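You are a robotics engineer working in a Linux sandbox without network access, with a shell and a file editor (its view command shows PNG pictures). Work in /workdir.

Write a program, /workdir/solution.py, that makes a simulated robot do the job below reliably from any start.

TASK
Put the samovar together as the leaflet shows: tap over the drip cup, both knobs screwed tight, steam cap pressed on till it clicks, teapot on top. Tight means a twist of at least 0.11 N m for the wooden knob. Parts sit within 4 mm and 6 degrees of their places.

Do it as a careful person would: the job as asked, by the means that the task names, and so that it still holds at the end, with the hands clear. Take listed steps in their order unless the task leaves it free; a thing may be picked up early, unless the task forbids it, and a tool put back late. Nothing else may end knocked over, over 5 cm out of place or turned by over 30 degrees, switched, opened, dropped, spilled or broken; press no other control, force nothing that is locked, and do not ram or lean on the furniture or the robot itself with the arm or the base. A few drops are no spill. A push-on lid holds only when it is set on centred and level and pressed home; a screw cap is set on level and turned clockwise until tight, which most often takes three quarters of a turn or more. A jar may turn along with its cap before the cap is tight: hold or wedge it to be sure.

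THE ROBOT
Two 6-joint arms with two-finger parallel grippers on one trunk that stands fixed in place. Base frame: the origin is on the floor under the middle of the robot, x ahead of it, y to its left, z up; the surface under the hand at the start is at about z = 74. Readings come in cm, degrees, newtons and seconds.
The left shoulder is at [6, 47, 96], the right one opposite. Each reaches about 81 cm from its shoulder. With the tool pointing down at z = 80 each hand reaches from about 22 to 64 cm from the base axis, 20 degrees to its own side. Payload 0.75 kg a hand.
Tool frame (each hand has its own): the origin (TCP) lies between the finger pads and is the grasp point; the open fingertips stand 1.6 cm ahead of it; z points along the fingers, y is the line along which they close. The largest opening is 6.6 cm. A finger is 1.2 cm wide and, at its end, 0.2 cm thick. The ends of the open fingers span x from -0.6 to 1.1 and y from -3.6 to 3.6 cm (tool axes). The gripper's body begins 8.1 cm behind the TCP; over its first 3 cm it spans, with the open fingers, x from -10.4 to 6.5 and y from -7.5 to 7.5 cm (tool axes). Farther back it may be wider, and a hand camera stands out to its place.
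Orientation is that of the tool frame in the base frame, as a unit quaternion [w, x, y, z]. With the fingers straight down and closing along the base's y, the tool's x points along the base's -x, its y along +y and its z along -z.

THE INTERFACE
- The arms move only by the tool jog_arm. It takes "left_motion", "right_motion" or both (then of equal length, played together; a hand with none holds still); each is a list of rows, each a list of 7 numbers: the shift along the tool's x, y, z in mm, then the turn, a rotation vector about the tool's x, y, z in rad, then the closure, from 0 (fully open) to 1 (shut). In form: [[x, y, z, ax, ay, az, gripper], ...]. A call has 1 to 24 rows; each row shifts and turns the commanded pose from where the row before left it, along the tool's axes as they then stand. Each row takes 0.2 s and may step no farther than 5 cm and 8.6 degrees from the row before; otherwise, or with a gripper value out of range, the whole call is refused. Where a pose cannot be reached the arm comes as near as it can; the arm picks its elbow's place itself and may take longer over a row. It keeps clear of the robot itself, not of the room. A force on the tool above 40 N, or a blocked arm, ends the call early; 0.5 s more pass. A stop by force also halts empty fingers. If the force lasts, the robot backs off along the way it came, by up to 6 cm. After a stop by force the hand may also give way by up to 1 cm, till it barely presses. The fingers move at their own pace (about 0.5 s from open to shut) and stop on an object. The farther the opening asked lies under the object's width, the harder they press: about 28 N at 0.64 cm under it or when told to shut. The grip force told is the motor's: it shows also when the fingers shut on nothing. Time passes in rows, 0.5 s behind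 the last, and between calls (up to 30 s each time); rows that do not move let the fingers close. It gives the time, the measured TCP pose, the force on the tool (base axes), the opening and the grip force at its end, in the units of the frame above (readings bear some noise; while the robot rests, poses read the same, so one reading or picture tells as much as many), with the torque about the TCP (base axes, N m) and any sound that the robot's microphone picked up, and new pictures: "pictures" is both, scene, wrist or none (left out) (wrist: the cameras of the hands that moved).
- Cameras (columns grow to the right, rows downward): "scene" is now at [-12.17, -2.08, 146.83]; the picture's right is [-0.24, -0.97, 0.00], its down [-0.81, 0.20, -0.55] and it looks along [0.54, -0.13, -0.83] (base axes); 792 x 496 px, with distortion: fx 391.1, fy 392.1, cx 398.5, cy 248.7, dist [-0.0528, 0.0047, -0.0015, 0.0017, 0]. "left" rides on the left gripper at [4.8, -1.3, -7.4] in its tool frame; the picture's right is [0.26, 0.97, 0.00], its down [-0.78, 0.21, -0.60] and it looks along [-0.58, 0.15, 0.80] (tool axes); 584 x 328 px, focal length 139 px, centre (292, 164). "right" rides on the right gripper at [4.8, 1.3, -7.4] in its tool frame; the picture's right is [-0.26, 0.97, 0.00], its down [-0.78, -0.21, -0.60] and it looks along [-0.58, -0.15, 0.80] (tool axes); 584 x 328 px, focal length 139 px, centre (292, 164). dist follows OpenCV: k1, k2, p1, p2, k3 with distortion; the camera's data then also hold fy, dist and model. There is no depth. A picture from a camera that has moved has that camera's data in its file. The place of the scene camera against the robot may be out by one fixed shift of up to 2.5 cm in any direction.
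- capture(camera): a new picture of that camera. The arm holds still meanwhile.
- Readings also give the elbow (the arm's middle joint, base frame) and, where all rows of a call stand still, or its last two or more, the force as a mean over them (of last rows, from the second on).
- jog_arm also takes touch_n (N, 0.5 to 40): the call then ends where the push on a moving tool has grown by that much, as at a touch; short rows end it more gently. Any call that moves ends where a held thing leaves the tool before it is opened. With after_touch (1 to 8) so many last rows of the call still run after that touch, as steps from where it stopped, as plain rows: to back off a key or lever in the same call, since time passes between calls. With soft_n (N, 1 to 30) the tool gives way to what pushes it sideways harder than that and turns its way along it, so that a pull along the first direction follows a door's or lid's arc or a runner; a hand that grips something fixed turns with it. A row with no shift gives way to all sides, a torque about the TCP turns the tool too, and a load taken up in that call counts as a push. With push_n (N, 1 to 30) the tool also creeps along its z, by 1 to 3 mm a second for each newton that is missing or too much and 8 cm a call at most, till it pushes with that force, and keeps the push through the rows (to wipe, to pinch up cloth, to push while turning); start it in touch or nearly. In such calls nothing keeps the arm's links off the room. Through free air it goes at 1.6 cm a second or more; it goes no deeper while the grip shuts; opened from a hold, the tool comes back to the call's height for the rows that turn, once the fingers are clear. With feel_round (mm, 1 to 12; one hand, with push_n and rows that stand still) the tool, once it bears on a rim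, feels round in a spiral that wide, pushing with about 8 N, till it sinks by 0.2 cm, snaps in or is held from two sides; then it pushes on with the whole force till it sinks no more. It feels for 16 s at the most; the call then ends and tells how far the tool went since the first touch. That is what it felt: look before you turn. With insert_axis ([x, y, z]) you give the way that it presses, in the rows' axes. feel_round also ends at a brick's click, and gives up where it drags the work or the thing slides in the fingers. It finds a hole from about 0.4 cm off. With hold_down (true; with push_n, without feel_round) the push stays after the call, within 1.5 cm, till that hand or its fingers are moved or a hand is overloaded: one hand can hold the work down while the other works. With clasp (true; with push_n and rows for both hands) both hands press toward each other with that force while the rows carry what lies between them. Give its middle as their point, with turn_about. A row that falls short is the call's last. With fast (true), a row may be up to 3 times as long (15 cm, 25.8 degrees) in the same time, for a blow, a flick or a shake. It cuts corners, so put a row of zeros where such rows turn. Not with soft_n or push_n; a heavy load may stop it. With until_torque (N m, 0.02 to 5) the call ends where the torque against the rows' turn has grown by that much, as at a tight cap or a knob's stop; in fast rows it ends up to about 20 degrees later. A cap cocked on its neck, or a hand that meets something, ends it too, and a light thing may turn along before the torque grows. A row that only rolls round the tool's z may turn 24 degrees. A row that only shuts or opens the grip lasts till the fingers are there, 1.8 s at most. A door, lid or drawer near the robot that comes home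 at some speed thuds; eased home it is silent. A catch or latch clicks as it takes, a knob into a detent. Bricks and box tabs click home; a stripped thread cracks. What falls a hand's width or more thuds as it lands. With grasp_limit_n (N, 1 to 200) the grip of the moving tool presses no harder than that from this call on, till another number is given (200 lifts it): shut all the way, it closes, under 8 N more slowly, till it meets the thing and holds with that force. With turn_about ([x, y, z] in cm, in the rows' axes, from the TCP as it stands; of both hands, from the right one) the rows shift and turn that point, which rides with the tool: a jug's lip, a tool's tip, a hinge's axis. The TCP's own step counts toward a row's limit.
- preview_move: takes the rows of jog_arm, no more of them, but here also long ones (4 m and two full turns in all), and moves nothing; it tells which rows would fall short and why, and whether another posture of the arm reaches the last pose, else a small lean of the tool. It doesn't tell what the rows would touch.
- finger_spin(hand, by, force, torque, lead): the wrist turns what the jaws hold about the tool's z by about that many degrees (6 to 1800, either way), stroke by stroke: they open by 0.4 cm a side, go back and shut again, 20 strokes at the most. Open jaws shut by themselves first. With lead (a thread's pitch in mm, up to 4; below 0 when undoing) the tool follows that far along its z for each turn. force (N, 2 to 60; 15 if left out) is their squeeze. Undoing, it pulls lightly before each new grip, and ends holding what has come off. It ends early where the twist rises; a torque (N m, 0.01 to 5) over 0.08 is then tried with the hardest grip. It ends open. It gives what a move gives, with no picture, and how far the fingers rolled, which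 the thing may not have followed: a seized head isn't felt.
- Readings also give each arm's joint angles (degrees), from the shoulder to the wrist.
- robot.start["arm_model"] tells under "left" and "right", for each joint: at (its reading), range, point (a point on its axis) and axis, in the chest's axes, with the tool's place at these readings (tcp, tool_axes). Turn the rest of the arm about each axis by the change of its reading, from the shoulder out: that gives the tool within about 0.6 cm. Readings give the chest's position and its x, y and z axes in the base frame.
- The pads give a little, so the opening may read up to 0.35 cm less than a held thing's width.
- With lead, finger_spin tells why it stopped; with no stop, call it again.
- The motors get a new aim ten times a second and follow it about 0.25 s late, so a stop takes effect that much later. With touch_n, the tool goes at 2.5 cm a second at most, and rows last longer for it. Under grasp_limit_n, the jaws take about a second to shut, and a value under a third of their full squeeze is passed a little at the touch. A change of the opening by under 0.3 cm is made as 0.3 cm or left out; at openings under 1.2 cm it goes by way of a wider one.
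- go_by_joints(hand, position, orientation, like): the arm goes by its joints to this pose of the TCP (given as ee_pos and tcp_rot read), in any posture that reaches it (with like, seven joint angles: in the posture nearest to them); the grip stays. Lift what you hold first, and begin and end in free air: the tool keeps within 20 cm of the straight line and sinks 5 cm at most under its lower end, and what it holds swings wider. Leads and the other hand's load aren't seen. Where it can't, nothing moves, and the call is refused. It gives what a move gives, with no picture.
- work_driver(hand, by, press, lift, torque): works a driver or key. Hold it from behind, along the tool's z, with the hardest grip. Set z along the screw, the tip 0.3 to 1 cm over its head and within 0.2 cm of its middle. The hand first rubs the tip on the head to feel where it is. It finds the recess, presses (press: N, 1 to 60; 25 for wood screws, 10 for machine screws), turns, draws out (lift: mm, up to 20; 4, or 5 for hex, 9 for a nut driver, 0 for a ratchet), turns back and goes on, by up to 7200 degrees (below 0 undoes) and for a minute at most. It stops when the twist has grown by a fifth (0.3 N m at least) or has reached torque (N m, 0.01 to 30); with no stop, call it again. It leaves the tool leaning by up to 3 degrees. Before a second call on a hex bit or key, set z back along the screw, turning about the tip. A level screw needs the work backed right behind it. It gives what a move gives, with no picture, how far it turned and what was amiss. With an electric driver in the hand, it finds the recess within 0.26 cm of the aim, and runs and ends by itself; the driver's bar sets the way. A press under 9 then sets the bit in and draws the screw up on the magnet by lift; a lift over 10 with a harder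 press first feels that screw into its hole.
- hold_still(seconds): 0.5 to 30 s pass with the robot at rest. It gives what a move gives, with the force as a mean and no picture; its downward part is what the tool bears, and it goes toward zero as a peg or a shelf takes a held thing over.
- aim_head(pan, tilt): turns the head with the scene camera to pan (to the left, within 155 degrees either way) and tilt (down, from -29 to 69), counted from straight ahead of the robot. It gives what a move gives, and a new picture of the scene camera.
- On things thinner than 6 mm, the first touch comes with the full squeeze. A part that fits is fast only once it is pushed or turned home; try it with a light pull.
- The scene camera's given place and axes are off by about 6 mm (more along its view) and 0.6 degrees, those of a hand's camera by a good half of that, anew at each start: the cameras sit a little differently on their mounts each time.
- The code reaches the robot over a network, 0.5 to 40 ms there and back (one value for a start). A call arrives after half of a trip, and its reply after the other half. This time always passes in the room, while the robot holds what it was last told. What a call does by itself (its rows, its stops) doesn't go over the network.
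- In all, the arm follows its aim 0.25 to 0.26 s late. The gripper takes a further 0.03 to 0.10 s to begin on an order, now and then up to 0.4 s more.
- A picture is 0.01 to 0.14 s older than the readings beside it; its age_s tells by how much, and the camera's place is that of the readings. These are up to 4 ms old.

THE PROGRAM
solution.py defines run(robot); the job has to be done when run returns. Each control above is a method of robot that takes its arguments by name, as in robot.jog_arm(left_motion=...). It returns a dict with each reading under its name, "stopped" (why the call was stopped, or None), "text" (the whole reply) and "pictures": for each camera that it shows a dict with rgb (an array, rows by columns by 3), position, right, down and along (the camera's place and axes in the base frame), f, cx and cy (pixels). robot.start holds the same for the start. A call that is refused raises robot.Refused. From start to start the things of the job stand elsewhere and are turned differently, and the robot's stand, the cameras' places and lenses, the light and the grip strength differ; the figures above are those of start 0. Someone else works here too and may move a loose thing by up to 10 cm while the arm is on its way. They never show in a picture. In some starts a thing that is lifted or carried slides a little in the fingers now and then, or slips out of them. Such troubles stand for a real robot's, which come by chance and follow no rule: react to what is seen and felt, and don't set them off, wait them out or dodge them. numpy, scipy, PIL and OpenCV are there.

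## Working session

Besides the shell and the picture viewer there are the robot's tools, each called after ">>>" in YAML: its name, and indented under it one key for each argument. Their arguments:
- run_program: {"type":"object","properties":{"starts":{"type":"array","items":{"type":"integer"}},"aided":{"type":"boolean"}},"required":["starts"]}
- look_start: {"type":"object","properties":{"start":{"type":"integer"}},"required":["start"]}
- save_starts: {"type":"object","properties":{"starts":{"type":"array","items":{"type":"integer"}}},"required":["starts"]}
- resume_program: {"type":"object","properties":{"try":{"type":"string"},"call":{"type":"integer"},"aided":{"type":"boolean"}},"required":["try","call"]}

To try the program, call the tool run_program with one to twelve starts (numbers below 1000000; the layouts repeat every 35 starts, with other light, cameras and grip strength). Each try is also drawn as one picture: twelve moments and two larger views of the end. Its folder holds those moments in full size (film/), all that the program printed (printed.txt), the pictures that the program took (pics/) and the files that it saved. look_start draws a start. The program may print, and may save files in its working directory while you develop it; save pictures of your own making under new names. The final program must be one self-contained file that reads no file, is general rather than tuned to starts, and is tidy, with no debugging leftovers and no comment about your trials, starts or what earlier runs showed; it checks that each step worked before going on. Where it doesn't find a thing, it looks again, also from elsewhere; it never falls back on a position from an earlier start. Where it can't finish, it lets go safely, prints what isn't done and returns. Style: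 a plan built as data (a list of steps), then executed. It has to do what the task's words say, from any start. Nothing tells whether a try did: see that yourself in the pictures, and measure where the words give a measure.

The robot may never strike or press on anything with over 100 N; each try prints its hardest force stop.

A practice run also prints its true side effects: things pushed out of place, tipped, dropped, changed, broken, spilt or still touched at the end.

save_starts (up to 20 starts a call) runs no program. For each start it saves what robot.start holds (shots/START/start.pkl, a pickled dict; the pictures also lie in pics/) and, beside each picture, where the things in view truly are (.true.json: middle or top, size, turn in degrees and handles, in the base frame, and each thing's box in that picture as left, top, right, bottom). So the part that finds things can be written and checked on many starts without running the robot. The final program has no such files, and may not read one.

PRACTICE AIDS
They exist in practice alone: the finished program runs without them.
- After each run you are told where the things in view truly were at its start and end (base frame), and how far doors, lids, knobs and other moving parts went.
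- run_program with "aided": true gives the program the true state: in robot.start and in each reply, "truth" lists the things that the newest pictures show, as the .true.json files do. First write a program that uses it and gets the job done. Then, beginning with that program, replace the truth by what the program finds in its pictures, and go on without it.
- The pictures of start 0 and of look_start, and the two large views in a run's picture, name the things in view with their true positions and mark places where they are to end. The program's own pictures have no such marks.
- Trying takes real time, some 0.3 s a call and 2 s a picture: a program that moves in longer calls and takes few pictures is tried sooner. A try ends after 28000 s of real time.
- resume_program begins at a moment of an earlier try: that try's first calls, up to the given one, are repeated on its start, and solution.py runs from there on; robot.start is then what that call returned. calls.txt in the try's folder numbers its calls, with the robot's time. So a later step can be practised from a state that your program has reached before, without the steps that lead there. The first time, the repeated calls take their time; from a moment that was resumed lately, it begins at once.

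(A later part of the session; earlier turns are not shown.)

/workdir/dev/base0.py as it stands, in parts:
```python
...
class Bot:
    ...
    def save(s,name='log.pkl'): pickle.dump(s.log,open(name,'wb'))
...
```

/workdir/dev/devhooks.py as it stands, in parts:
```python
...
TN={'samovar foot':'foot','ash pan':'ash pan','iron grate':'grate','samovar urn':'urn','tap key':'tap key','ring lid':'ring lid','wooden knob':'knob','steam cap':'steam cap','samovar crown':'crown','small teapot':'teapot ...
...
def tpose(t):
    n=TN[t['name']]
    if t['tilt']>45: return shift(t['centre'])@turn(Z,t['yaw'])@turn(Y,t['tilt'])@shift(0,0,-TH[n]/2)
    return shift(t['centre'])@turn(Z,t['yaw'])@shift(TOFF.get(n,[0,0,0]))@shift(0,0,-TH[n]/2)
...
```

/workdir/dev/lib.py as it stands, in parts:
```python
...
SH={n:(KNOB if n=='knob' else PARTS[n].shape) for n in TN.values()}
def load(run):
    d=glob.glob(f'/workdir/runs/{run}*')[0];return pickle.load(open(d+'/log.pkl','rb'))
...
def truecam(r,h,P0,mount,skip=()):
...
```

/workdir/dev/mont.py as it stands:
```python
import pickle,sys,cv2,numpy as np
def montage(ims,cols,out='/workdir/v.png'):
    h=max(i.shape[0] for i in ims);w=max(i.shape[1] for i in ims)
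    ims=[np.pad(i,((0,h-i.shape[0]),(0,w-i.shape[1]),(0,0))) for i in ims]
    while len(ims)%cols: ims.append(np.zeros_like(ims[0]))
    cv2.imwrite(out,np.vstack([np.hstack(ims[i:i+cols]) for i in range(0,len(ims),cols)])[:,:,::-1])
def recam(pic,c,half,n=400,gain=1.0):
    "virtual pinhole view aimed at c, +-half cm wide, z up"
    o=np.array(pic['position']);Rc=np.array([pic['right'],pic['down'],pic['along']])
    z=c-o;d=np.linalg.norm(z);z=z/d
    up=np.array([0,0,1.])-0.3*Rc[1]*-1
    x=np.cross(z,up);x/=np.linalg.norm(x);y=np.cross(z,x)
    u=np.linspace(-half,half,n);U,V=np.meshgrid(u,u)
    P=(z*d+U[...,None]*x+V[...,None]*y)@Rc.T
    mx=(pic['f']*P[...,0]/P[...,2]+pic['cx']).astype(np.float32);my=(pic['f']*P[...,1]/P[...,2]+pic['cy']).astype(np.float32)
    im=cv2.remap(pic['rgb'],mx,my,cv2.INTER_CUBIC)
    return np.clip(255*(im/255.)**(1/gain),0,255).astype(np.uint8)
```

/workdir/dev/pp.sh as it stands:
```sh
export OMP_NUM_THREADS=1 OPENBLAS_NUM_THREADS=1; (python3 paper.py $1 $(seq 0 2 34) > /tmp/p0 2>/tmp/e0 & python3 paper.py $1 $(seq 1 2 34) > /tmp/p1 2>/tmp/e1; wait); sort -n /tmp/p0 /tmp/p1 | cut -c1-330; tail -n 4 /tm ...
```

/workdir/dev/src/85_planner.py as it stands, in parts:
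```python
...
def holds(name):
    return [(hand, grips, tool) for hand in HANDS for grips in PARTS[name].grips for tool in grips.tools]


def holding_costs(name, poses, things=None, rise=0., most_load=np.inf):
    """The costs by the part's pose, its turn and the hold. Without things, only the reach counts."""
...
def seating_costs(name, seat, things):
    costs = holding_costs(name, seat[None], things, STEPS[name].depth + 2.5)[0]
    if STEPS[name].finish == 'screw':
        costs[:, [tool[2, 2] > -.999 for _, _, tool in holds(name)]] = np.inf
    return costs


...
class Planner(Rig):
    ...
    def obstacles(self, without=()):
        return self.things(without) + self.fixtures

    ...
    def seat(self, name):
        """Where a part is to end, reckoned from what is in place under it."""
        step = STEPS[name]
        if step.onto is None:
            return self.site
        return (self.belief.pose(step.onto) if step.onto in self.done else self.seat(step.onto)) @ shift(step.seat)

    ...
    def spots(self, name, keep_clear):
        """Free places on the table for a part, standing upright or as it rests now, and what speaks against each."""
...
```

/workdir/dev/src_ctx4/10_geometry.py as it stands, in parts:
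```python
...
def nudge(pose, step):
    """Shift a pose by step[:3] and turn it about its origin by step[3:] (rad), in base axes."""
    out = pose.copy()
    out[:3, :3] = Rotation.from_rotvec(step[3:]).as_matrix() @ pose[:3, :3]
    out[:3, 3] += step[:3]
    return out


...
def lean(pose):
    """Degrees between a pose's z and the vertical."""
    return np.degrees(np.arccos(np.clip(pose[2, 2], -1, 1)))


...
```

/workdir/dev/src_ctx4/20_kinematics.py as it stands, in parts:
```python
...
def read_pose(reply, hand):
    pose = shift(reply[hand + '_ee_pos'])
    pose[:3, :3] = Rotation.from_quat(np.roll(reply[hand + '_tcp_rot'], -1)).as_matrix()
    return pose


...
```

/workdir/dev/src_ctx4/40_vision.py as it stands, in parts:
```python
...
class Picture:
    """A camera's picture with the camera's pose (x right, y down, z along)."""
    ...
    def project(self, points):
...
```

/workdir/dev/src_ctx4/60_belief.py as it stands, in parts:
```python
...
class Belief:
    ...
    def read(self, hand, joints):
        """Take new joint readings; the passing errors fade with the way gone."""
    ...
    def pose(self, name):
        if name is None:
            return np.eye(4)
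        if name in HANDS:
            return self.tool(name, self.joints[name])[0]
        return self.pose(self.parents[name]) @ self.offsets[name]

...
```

```bash
cd /workdir/dev; time bash pp.sh
```

```text
0 FAIL no way to take hold of the steam cap front19 foot[49. -4.]-94 site[38.  0.]-94 15s 13 knob*:r14 foot~:r0 pan:r2 grate:r1 knob*:l14 urn*:l9 urn:l1 key:l2 rlid:r1 knob*:r7 knob:r0 knob*:l7 knob:l0
1 OK front29 foot[62.  7.]-105 site[39.  6.]-150 11s 14 knob*:l8 foot~:l1 pan:r3 grate:r1 urn:l1 key:l2 rlid:r2 knob:l0 knob*:l7 knob:l1 cap:r5 crown:r1 teapot:r1 tlid:r2
2 OK front19 foot[55. -2.]-88 site[40.  0.]-88 14s 16 knob*:r13 foot~:r1 pan:r2 grate:r1 knob*:l12 urn:l2 key:l2 rlid:r1 knob*:r7 knob:r0 knob*:l7 knob:l0 cap:r2 crown:r1 teapot:r1 tlid:r2
3 OK front19 foot[52. -5.]-112 site[29. -6.]-157 23s 20 cap*:r7 tlid*:r6 foot~:r1 pan:r1 grate:r1 urn:l4 key:l3 rlid:r1 knob*:l19 knob*:l15 knob*:r7 knob:r0 knob*:l20 knob*:l15 knob*:r7 knob:r0 cap:r2 crown:r0 teapot:r0 tlid:r1
4 OK front19 foot[64. 14.]-77 site[31.  6.]-32 18s 18 pan*:l7 knob*:l13 foot~:l1 pan:l1 grate:r1 urn:l0 key:l2 rlid*:r8 rlid:r1 knob*:l13 knob*:l7 knob:l1 knob*:l7 knob:l0 cap:l2 crown:r1 teapot:r1 tlid:r2
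5 FAIL no way to take hold of the second knob front19 foot[52.  2.]-85 site[38.  0.]-85 23s 14 tlid*:l7 foot~:l1 pan:r2 grate:r1 key*:l6 knob*:r15 tlid*:l6 urn~:l0 urn*:l7 urn:l2 key:l2 rlid:r1 knob*:r7 knob:r0
6 OK front24 foot[55.  3.]-103 site[36.  4.]-133 14s 17 key*:l7 knob*:r13 foot~:l1 pan:r2 grate:r1 urn:l2 key:l2 rlid:r2 knob*:r7 knob:r0 knob*:l12 knob*:l7 knob:l0 cap:r3 crown:r1 teapot:r1 tlid:r2
7 FAIL no way to take hold of the ash pan front19 foot[47.  3.]-82 site[38.  2.]-97 10s 1 foot~:l0
8 FAIL no way to take hold of the ring lid front29 foot[59. 11.]123 site[37. 10.]93 11s 9 grate*:l6 foot~:l1 pan*:r8 pan:l2 grate:l1 key*:l6 urn~:l0 urn:l1 key:l2
9 FAIL no way to take hold of the first knob front24 foot[63. 12.]-89 site[40.  0.]-89 20s 8 tlid*:r7 foot~:l1 pan:r2 grate:r1 cap*:r7 urn:l6 key:l2 rlid:r2
10 FAIL no way to take hold of the first knob front19 foot[53.  6.]-96 site[37.  2.]-111 21s 7 knob*:l13 foot~:l0 pan:r2 grate:r1 urn:l1 key:l2 rlid:r1
11 FAIL no way to take hold of the ash pan front19 foot[49. -4.]-90 site[38.  2.]-90 11s 1 foot~:r0
12 OK front19 foot[52.  2.]-92 site[34. -2.]-47 17s 17 pan*:r7 foot~:l1 pan:r1 grate:r1 knob*:r15 urn*:l8 urn:l1 key:l2 rlid:r2 knob*:r7 knob:r0 knob*:l7 knob:l0 cap:l3 crown:r0 teapot:r1 tlid:r1
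13 OK front29 foot[59.  1.]-90 site[39.  6.]-150 13s 17 knob*:l12 knob*:l9 foot~:l1 pan:r3 grate:r1 urn~:l0 urn:l1 key:l2 rlid*:r8 rlid:r2 knob*:l7 knob:l0 knob:l1 cap:r5 crown:r1 teapot:r1 tlid:r2
14 OK front14 foot[44. 11.]-90 site[31. 10.]-150 17s 16 foot~:l0 pan:l2 grate:r1 urn:l1 key:l2 rlid:r2 knob*:l13 knob*:l7 knob:l0 knob*:l11 knob*:l7 knob:l0 cap:l4 crown:r1 teapot:r1 tlid:r4
15 OK front19 foot[52. -7.]96 site[29.  2.]96 20s 18 knob*:r17 cap*:r7 foot~:r0 pan:r2 grate:r1 urn:l2 key:l2 rlid:r1 knob*:r27 knob*:r18 knob*:l7 knob:l0 knob*:r7 knob:r0 cap:r2 crown:r0 teapot:r1 tlid:r1
16 FAIL no way to take hold of the first knob front19 foot[51.  5.]-91 site[39.  2.]-106 19s 4 rlid*:r8 foot~:l0 pan:r2 grate:r1
17 FAIL no way to take hold of the second knob front24 foot[55.  5.]-82 site[37.  6.]-127 18s 9 knob*:l13 foot~:l1 pan:r3 grate:r1 urn:l1 key:l2 rlid:r2 knob*:l7 knob:l0
18 FAIL no way to take hold of the tap key front19 foot[49. -3.]-86 site[38.  0.]-86 11s 4 foot~:r0 pan:r2 grate:r1 urn:l4
19 FAIL no way to take hold of the first knob front25 foot[59. 13.]-85 site[38.  6.]-130 19s 7 pan*:l7 foot~:l1 pan:l1 grate:r1 urn:l1 key:l2 rlid:r2
20 FAIL no way to take hold of the second knob front29 foot[60. -3.]-93 site[39. -6.]-33 18s 11 knob*:r10 tlid*:r6 foot~:r1 pan:r1 grate:r1 urn~:l0 urn*:l10 urn:l5 key:l4 rlid:r1 knob:r1
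21 OK front19 foot[49. 12.]-98 site[32.  4.]-143 16s 16 knob*:l9 foot~:l0 pan*:l8 pan:l1 grate:r1 urn:l0 key:l2 rlid:r2 knob*:l11 knob*:l7 knob:l0 knob:l0 cap:r3 crown:r1 teapot:r1 tlid:r1
22 FAIL no way to take hold of the first knob front19 foot[52.  1.]-76 site[41.  0.]-91 23s 3 foot~:l1 pan:r2 grate:r1
23 OK front24 foot[ 55. -10.]-91 site[34. -4.]-31 17s 18 cap*:r8 foot~:r0 pan:r2 grate:r1 urn:l5 key:l3 rlid:r1 knob*:l23 knob*:l18 knob*:r9 knob:r0 knob*:l12 knob*:l7 knob:l0 cap:r2 crown:r0 teapot:r0 tlid:r1
24 OK front14 foot[55. 22.]63 site[29.  6.]63 18s 16 knob*:l8 cap*:l7 foot~:l0 pan:l1 grate:r1 urn:l0 key:l2 rlid:r2 knob:l0 knob*:l13 knob*:l7 knob:l0 cap:l2 crown:r1 teapot:r1 tlid:r2
25 OK front19 foot[49.  6.]-90 site[37.  4.]-120 14s 16 foot~:l0 pan:l1 grate:r1 knob*:r13 urn~:l0 urn:l1 key:l2 rlid:r2 knob*:r7 knob:r1 knob*:l7 knob:l0 cap:r4 crown:r1 teapot:r1 tlid:r2
26 OK front19 foot[48.  8.]-95 site[38.  6.]-140 17s 16 cap*:l7 foot~:l0 pan:l2 grate:r1 knob*:l15 urn:l1 key:l2 rlid:r2 knob*:l9 knob:l0 knob*:l8 knob:l0 cap:l2 crown:r1 teapot:r1 tlid:r2
27 FAIL no way to take hold of the first knob front24 foot[55. 11.]-89 site[40.  0.]-89 19s 8 grate*:r6 rlid*:r8 foot~:l0 pan:l2 grate:r1 urn:l2 key:l2 rlid:r1
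28 OK front19 foot[59.  3.]-121 site[39.  0.]-106 14s 16 knob*:r13 foot~:l1 pan:r2 grate:r1 knob*:l13 urn:l2 key:l2 rlid:r1 knob*:r7 knob:r0 knob*:l7 knob:l1 cap:r2 crown:r1 teapot:r1 tlid:r2
29 OK front14 foot[47.  2.]91 site[34.  0.]121 17s 17 grate*:r6 knob*:r17 foot~:l0 pan:l2 grate:r1 urn:l2 key:l2 rlid:r1 knob*:l11 knob*:l7 knob:l0 knob*:r7 knob:r0 cap:r2 crown:r0 teapot:r1 tlid:r1
30 FAIL no way to take hold of the first knob front19 foot[55.  1.]-99 site[38.  4.]-114 18s 7 knob*:l13 foot~:l1 pan:r2 grate:r1 urn:l2 key:l3 rlid:r2
31 OK front19 foot[65. 17.]85 site[29.  8.]85 23s 20 pan*:l7 knob*:r14 tlid*:l6 foot~:l2 pan:l2 grate:r1 knob*:l26 urn:l0 key:l2 rlid*:r7 rlid:r1 knob*:l11 knob*:l7 knob:l0 knob*:r7 knob:r1 cap:l2 crown:r1 teapot:r1 tlid:l1
32 FAIL no way to take hold of the first knob front24 foot[44.  2.]12 site[32. -6.]87 6s 0 
33 FAIL no way to take hold of the first knob front29 foot[50.  4.]99 site[38. -6.]159 16s 7 foot~:l1 pan:l3 grate:r1 urn~:l0 urn:l5 key:l2 rlid:r4
34 FAIL no way to take hold of the second knob front19 foot[47. 10.]-95 site[37.  2.]-110 14s 9 foot~:l0 pan:r2 grate:r1 knob*:r16 urn:l3 key:l2 rlid:r2 knob*:r7 knob:r0
==> /tmp/e0 <==

==> /tmp/e1 <==
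real	4m49.608s
user	8m50.154s
sys	0m17.268s
```

```bash
cd /workdir/dev; cat > kn.py <<'EOF'
exec(open('lib.py').read())
import json
def truth(n):
    T=[]
    for c in ('scene','left','right'):
        for t in json.load(open(f'/workdir/shots/{n}/pics/000_{c}.true.json'))['things']:
            if not any(t['name']==u['name'] and t['centre']==u['centre'] for u in T): T.append(t)
    return T
if __name__=='__main__':
  for n in range(35):
    T=truth(n);o=[]
    for t in T:
        m=TN.get(t['name'])
        if m=='knob': m='first knob'
        if m and m not in('key block','foot'):
            g=tpose(t);c=holding_costs(m,g[None],[],most_load=0)[0].min(0)
            if m=='first knob' or c.min()>2.5:
                H=holds(m);ok=[f"{H[k][0][0]}{round(180-lean(H[k][2]))}{'e' if abs(H[k][2][2,1])>.5 else ''}" for k in np.flatnonzero(np.isfinite(c))]
                o.append(f"{m[-6:]}({g[0,3]:.0f},{g[1,3]:.0f},{t['yaw']:.0f},t{t['tilt']}){c.min():.1f}:{','.join(sorted(set(ok)))[:36]}")
    print(n,*o)
EOF
python3 kn.py
```

```text
0 t knob(35,8,133,t92)0.1:l110,l70,l90,l90e,r90e t knob(26,-13,72,t92)0.2:l45,l55,l70,r55,r70,r90e am cap(62,-3,96,t0)inf:
1 t knob(36,16,-108,t92)0.1:l110,l125,l140,l45,l55,l70,l90,l90e, t knob(34,52,-8,t92)0.2:l55,l70,l90,l90e
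2 t knob(24,-6,-169,t92)0.3:l110,r110,r125,r140 t knob(29,9,43,t92)0.1:l45,l55,l70,l90,l90e
3 t knob(35,20,122,t92)0.1:l110,l125,l90,l90e t knob(28,17,63,t92)0.1:l45,l55,l70,l90,l90e
4 t knob(33,23,-166,t92)0.1:l110,l125,l140,l90,l90e t knob(29,16,-142,t92)0.2:l110,l125,l140,l90e
5 t knob(33,15,-119,t92)0.1:l110,l125,l140,l55,l70,l90,l90e,r55, t knob(27,-11,-147,t92)0.2:r110,r125,r90e
6 t knob(31,-0,20,t92)0.2:l110,l125,l70,l90,l90e,r110,r125,r90 t knob(34,26,-35,t92)0.1:l55,l70,l90,l90e
7 sh pan(62,3,79,t0)inf: t knob(27,25,52,t92)0.1:l45,l55,l70,l90e t knob(32,-11,12,t92)0.1:l90e,r110,r125,r55,r70,r90,r90e
8 ng lid(68,-12,94,t0)inf: t knob(32,-11,-60,t92)0.1:l125,r110,r125,r140,r45,r55,r70,r90, t knob(42,27,92,t92)0.1:l110,l125,l140,l45,l55,l70,l90,l90e
9 t knob(39,19,20,t92)0.1:l110,l125,l140,l45,l55,l70,l90,l90e t knob(38,53,77,t92)0.1:l110,l125,l140,l45,l55,l70,l90,l90e
10 t knob(32,22,-174,t92)0.1:l110,l125,l140,l90,l90e t knob(28,10,-147,t92)0.2:l110,l125,l140,l90e,r90e
11 sh pan(61,1,-16,t0)inf: t knob(30,18,-51,t92)0.1:l55,l70,l90,l90e t knob(27,-11,145,t92)0.2:l90e,r110,r125,r140,r90e
12 t knob(29,12,-160,t92)0.2:l110,l125,l140,l90e,r90e t knob(40,34,56,t92)0.1:l110,l125,l140,l45,l55,l70,l90,l90e
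13 t knob(42,15,-56,t92)0.2:l110,l90,l90e t knob(38,8,-133,t92)0.2:l110,l125,l140,l55,l70,l90,l90e,r55,
14 t knob(58,12,180,t92)0.8:l45,l55,l70,l90e t knob(33,32,-166,t92)0.2:l110,l125,l90,l90e
15 t knob(36,-15,162,t92)0.1:r110,r125,r140,r55,r70,r90,r90e t knob(28,8,24,t92)0.1:l45,l55,l70,l90,l90e,r90e
16 t knob(25,12,16,t92)0.1:l45,l55,l70,l90,l90e,r90e t knob(25,-2,-80,t92)0.3:l90e,r90e
17 t knob(33,10,-126,t92)0.1:l110,l125,l140,l70,l90,l90e,r70 t knob(30,-8,-120,t92)0.1:l110,l125,l140,r110,r125,r90e
18 ap key(22,12,-61,t0)inf: t knob(39,32,100,t92)0.1:l110,l125,l140,l45,l55,l70,l90,l90e t knob(27,-16,94,t92)0.1:r110,r125,r90e
19 t knob(34,-16,168,t92)0.1:r110,r125,r140,r70,r90,r90e t knob(38,39,-75,t92)0.1:l110,l125,l140,l45,l55,l70,l90,l90e
20 t knob(39,-15,-10,t92)0.1:r110,r125,r140,r55,r70,r90,r90e t knob(34,13,40,t92)0.1:l110,l125,l140,l45,l55,l70,l90,l90e,
21 t knob(36,31,-80,t92)0.1:l110,l125,l45,l55,l70,l90,l90e t knob(24,12,-34,t92)0.2:l55,l70,l90e
22 t knob(38,17,-140,t92)0.1:l110,l125,l140,l45,l55,l70,l90,l90e t knob(30,10,-115,t92)0.1:l110,l125,l140,l90,l90e
23 t knob(35,18,160,t92)0.1:l110,l125,l70,l90,l90e t knob(38,11,5,t92)0.2:l110,l125,l140,l70,l90,l90e
24 t knob(37,13,84,t92)0.1:l110,l125,l45,l55,l70,l90,l90e t knob(23,54,175,t92)0.5:l125
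25 t knob(28,-8,109,t92)0.3:l90e,r110,r125,r140,r90e t knob(38,34,57,t92)0.1:l110,l125,l140,l45,l55,l70,l90,l90e
26 t knob(46,51,149,t92)0.1:l110,l125,l140,l55,l70,l90,l90e t knob(23,5,37,t92)0.3:l45,l55,l70,l90e,r90e
27 t knob(29,51,-92,t92)0.2:l110,l125,l55,l70,l90,l90e t knob(37,21,138,t92)0.1:l110,l125,l90,l90e
28 t knob(35,-3,17,t92)0.3:l110,l125,l90e,r110,r125,r90,r90e t knob(32,13,62,t92)0.1:l110,l125,l140,l45,l55,l70,l90,l90e,
29 t knob(32,24,-165,t92)0.1:l110,l125,l140,l90,l90e t knob(33,9,-140,t92)0.1:l110,l125,l140,l90,l90e,r90e
30 t knob(29,24,-95,t92)0.1:l110,l125,l45,l55,l70,l90,l90e t knob(31,-0,108,t92)0.2:l110,l70,l90,l90e,r110,r125,r140,r90
31 t knob(28,23,-176,t92)0.2:l110,l125,l140 t knob(33,12,161,t92)0.1:l110,l125,l90,l90e,r90e
32 t knob(56,-4,65,t92)2.2:r140 t knob(66,-14,-85,t92)2.1:r90e
33 t knob(37,28,-79,t92)0.1:l110,l125,l45,l55,l70,l90,l90e t knob(56,19,-151,t92)0.3:l45,l55,l70,l90,l90e
34 t knob(25,2,-92,t92)0.4:l90e,r90e t knob(63,10,-57,t92)inf:
```

```bash
cd /workdir/dev; cat > dbg.py <<'EOF'
import sys
n=sys.argv[1];name=sys.argv[2];sys.argv=['x',n]
exec(open('paper.py').read())
around=w.obstacles([name]);picks=holding_costs(name,w.belief.pose(name)[None],around)[0].min(0);puts=seating_costs(name,w.seat(name),around).min(0)
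H=holds(name);lab=lambda k:f"{H[k][0][0]}{np.degrees(np.arctan2(H[k][2][0,2],-H[k][2][2,2])):.0f}{'e' if abs(H[k][2][2,1])>.5 else ''}"
print('picks',[lab(k) for k in np.flatnonzero(np.isfinite(picks))]);print('puts',[lab(k) for k in np.flatnonzero(np.isfinite(puts))])
sp,dr=w.spots(name,[]);st=holding_costs(name,sp).min(1);up=sp[:,2,2]>.9
print(len(sp),up.sum());print('upright',{lab(k):int(np.isfinite(st[up,k]).sum()) for k in range(len(H))});print('lying',{lab(k):int(np.isfinite(st[~up,k]).sum()) for k in range(len(H))})
ex=np.array([holding_costs(name,s[None],around)[0].min(0) for s in sp])
print('upright',{lab(k):int(np.isfinite(ex[up,k]).sum()) for k in range(len(H))})
EOF
python3 dbg.py 9 'first knob'
```

```text
9 FAIL no way to take hold of the first knob front24 foot[63. 12.]-89 site[40.  0.]-89 21s 8 tlid*:r7 foot~:l1 pan:r2 grate:r1 cap*:r7 urn:l6 key:l2 rlid:r2
picks ['l55', 'l-45', 'l0e', 'l0e']
puts ['r0']
300 151
upright {'l140': 0, 'l125': 0, 'l110': 0, 'l90': 0, 'l70': 0, 'l55': 81, 'l45': 88, 'l35': 86, 'l15': 81, 'l0': 72, 'l-15': 81, 'l-35': 85, 'l-45': 89, 'l-55': 0, 'l-70': 0, 'l-90': 0, 'l-110': 0, 'l-125': 0, 'l-140': 0, 'l0e': 0, 'r140': 0, 'r125': 0, 'r110': 0, 'r90': 0, 'r70': 0, 'r55': 76, 'r45': 78, 'r35': 75, 'r15': 67, 'r0': 54, 'r-15': 66, 'r-35': 75, 'r-45': 79, 'r-55': 0, 'r-70': 0, 'r-90': 0, 'r-110': 0, 'r-125': 0, 'r-140': 0, 'r0e': 0}
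lying {'l140': 37, 'l125': 47, 'l110': 56, 'l90': 63, 'l70': 56, 'l55': 55, 'l45': 0, 'l35': 0, 'l15': 0, 'l0': 0, 'l-15': 0, 'l-35': 0, 'l-45': 35, 'l-55': 46, 'l-70': 51, 'l-90': 63, 'l-110': 58, 'l-125': 53, 'l-140': 0, 'l0e': 68, 'r140': 17, 'r125': 30, 'r110': 40, 'r90': 44, 'r70': 44, 'r55': 38, 'r45': 0, 'r35': 0, 'r15': 0, 'r0': 0, 'r-15': 0, 'r-35': 0, 'r-45': 25, 'r-55': 31, 'r-70': 38, 'r-90': 42, 'r-110': 40, 'r-125': 32, 'r-140': 0, 'r0e': 59}
upright {'l140': 0, 'l125': 0, 'l110': 0, 'l90': 0, 'l70': 0, 'l55': 68, 'l45': 73, 'l35': 73, 'l15': 67, 'l0': 61, 'l-15': 70, 'l-35': 74, 'l-45': 75, 'l-55': 0, 'l-70': 0, 'l-90': 0, 'l-110': 0, 'l-125': 0, 'l-140': 0, 'l0e': 0, 'r140': 0, 'r125': 0, 'r110': 0, 'r90': 0, 'r70': 0, 'r55': 43, 'r45': 56, 'r35': 61, 'r15': 54, 'r0': 45, 'r-15': 59, 'r-35': 61, 'r-45': 52, 'r-55': 0, 'r-70': 0, 'r-90': 0, 'r-110': 0, 'r-125': 0, 'r-140': 0, 'r0e': 0}
```

```bash
cd /workdir/dev; python3 - <<'EOF'
exec(open('lib.py').read())
r=pickle.load(open('/workdir/shots/0/start.pkl','rb'))
m=r['arm_model']['right'];print(m.keys() if isinstance(m,dict) else type(m))
print([ (j['at'],j['range']) for j in (m['joints'] if 'joints' in m else m)])
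L,V=load('022_start53');ims=[]
for c,a,r in L:
    if r.get('pictures') and c in('aim_head','capture'):
        for k,p in r['pictures'].items(): print(c,k,np.round(p['position'])); ims.append(np.asarray(p['rgb']))
from PIL import Image
W=np.zeros((496+328,1168,3),np.uint8);W[:496,:792]=ims[0];W[496:,:584]=ims[1];W[496:,584:]=ims[3];Image.fromarray(W).save('/workdir/v.png')
EOF
```

```text
dict_keys(['at', 'range', 'point', 'axis', 'slides', 'tcp', 'tool_axes'])Traceback (most recent call last):
  File "<stdin>", line 4, in <module>
TypeError: string indices must be integers, not 'str'
```

View /workdir/v.png

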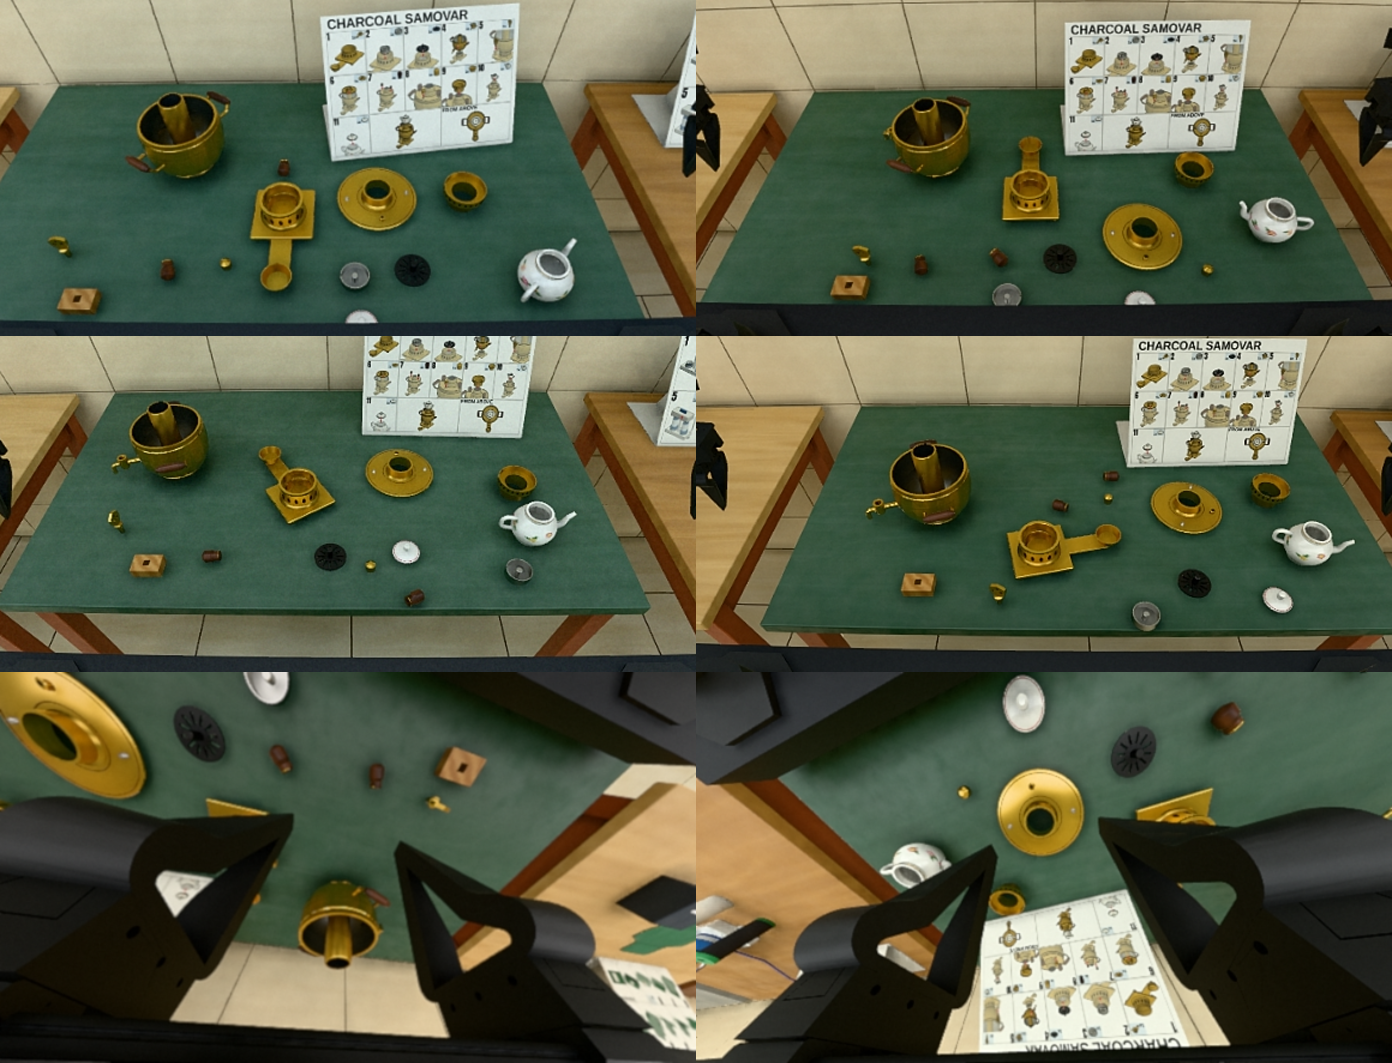

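```bash
cd /workdir/dev; python3 - <<'EOF'
exec(open('lib.py').read())
r=pickle.load(open('/workdir/shots/0/start.pkl','rb'))
m=r['arm_model']['right'];print(m['range'],m['at'])
L,V=load('022_start53');ims=[]
for c,a,r in L:
    if r.get('pictures') and c in('capture',):
        for k,d in r['pictures'].items():
            p=Picture(d);im=np.clip(255*(p.rgb/255)**.45,0,255).astype(np.uint8).copy();print(k,p.pose[:3,3])
            for (x,z),col in (((19,84),(255,0,0)),((19,74),(0,0,255)),((17,84),(255,255,0))):
                for q in p.project(np.array([(x,y,z) for y in np.arange(-60,61,3.)])):
                    if abs(q).max()<2000: cv2.circle(im,tuple(np.rint(q).astype(int)),1,col,-1)
            ims.append(im)
from PIL import Image
Image.fromarray(np.vstack([np.hstack(ims[:2]),np.hstack(ims[2:4])])).save('/workdir/v.png')
EOF
```

```text
[[-175.0, 175.0], [-104.0, 70.0], [0.0, 0.0], [2.0, 178.0], [-175.0, 175.0], [-105.0, 126.0], [-175.0, 175.0]] [50.53, 8.56, 0.0, 74.43, -0.08, 97.97, 50.28]
left [ 27.98  16.93 105.74]
left [ 39.24  34.58 106.96]
right [ 27.91 -16.87 105.94]
right [ 39.07 -34.56 107.52]
```

View /workdir/v.png

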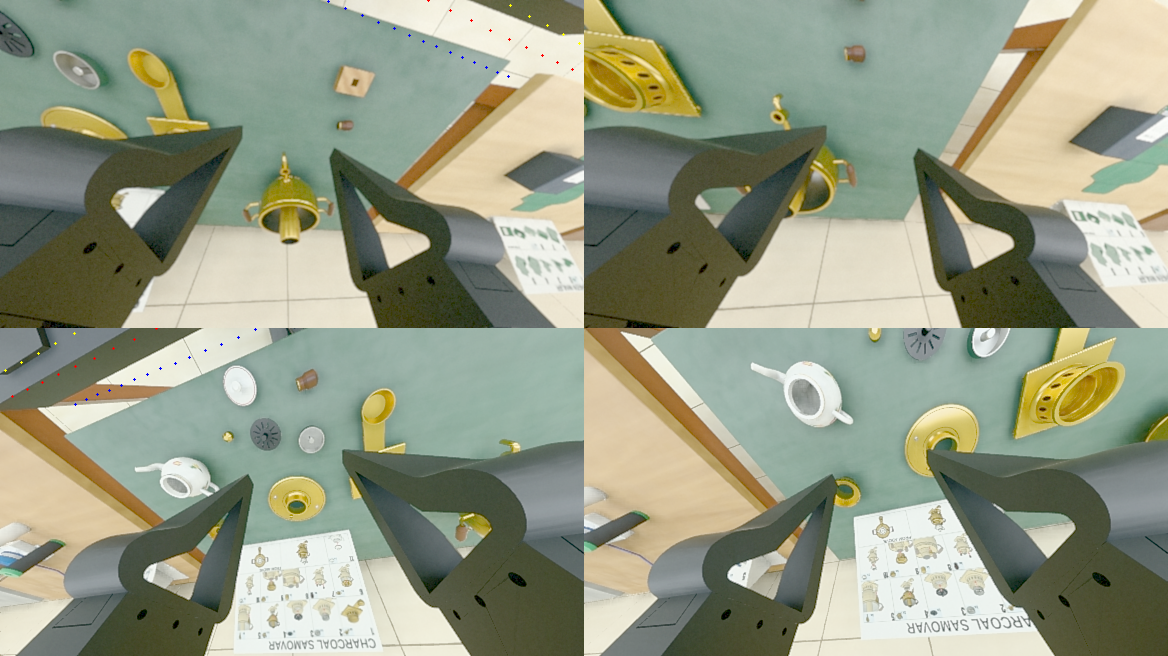

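```bash
cd /workdir/dev; python3 - <<'EOF'
exec(open('lib.py').read())
ims=[]
for n in (53,49,59):
  L,V=load(f'022_start{n}');k=0
  for c,a,r in L:
    if r.get('pictures') and c in('capture',):
        k+=1
        if k not in(1,3): continue
        for h,d in r['pictures'].items():
            p=Picture(d);mount=inv(read_pose(r,h))@p.pose
            T=[(SH[TN[t['name']]],tpose(t)) for t in r['truth'] if t['name'] in TN]
            best=None
            for dr in itertools.product((-.04,0,.04),repeat=3):
                o=truecam(r,h,nudge(p.pose,np.r_[0,0,0,dr]),mount)
                if o and (best is None or o[1]>best[1]): best=o
            p.pose=best[0];print(n,h,best[1],p.pose[:3,3])
            im=np.clip(255*(p.rgb/255)**.4,0,255).astype(np.uint8).copy();im=cv2.resize(im,None,fx=2,fy=2,interpolation=cv2.INTER_CUBIC)
            for (x,z),col in (((17,84),(255,0,0)),((17,80),(0,0,255)),((16,86),(255,255,0)),((17,74),(0,255,0))):
                for q in p.project(np.array([(x,y,z) for y in np.arange(-70,71,2.)])):
                    if abs(q).max()<2000: cv2.circle(im,tuple(np.rint(q*2+.5).astype(int)),1,col,-1)
            ims.append(im[:260,-700:] if h=='left' else im[:260,:700])
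from PIL import Image
Image.fromarray(np.vstack([np.hstack(ims[i:i+2]) for i in (0,2,4)])).save('/workdir/v.png')
EOF
```

```text
53 left 0.5591942403764054 [ 27.41  16.92 105.28]
53 right 0.592390154798968 [ 28.11 -17.55 105.74]
49 left 0.6505157047244752 [ 28.32  16.54 105.54]
49 right 0.6322555916107355 [ 27.93 -17.1  105.46]
59 left 0.7386344842049258 [ 27.9   16.81 105.75]
59 right 0.6428582028625528 [ 28.07 -16.96 105.55]
```

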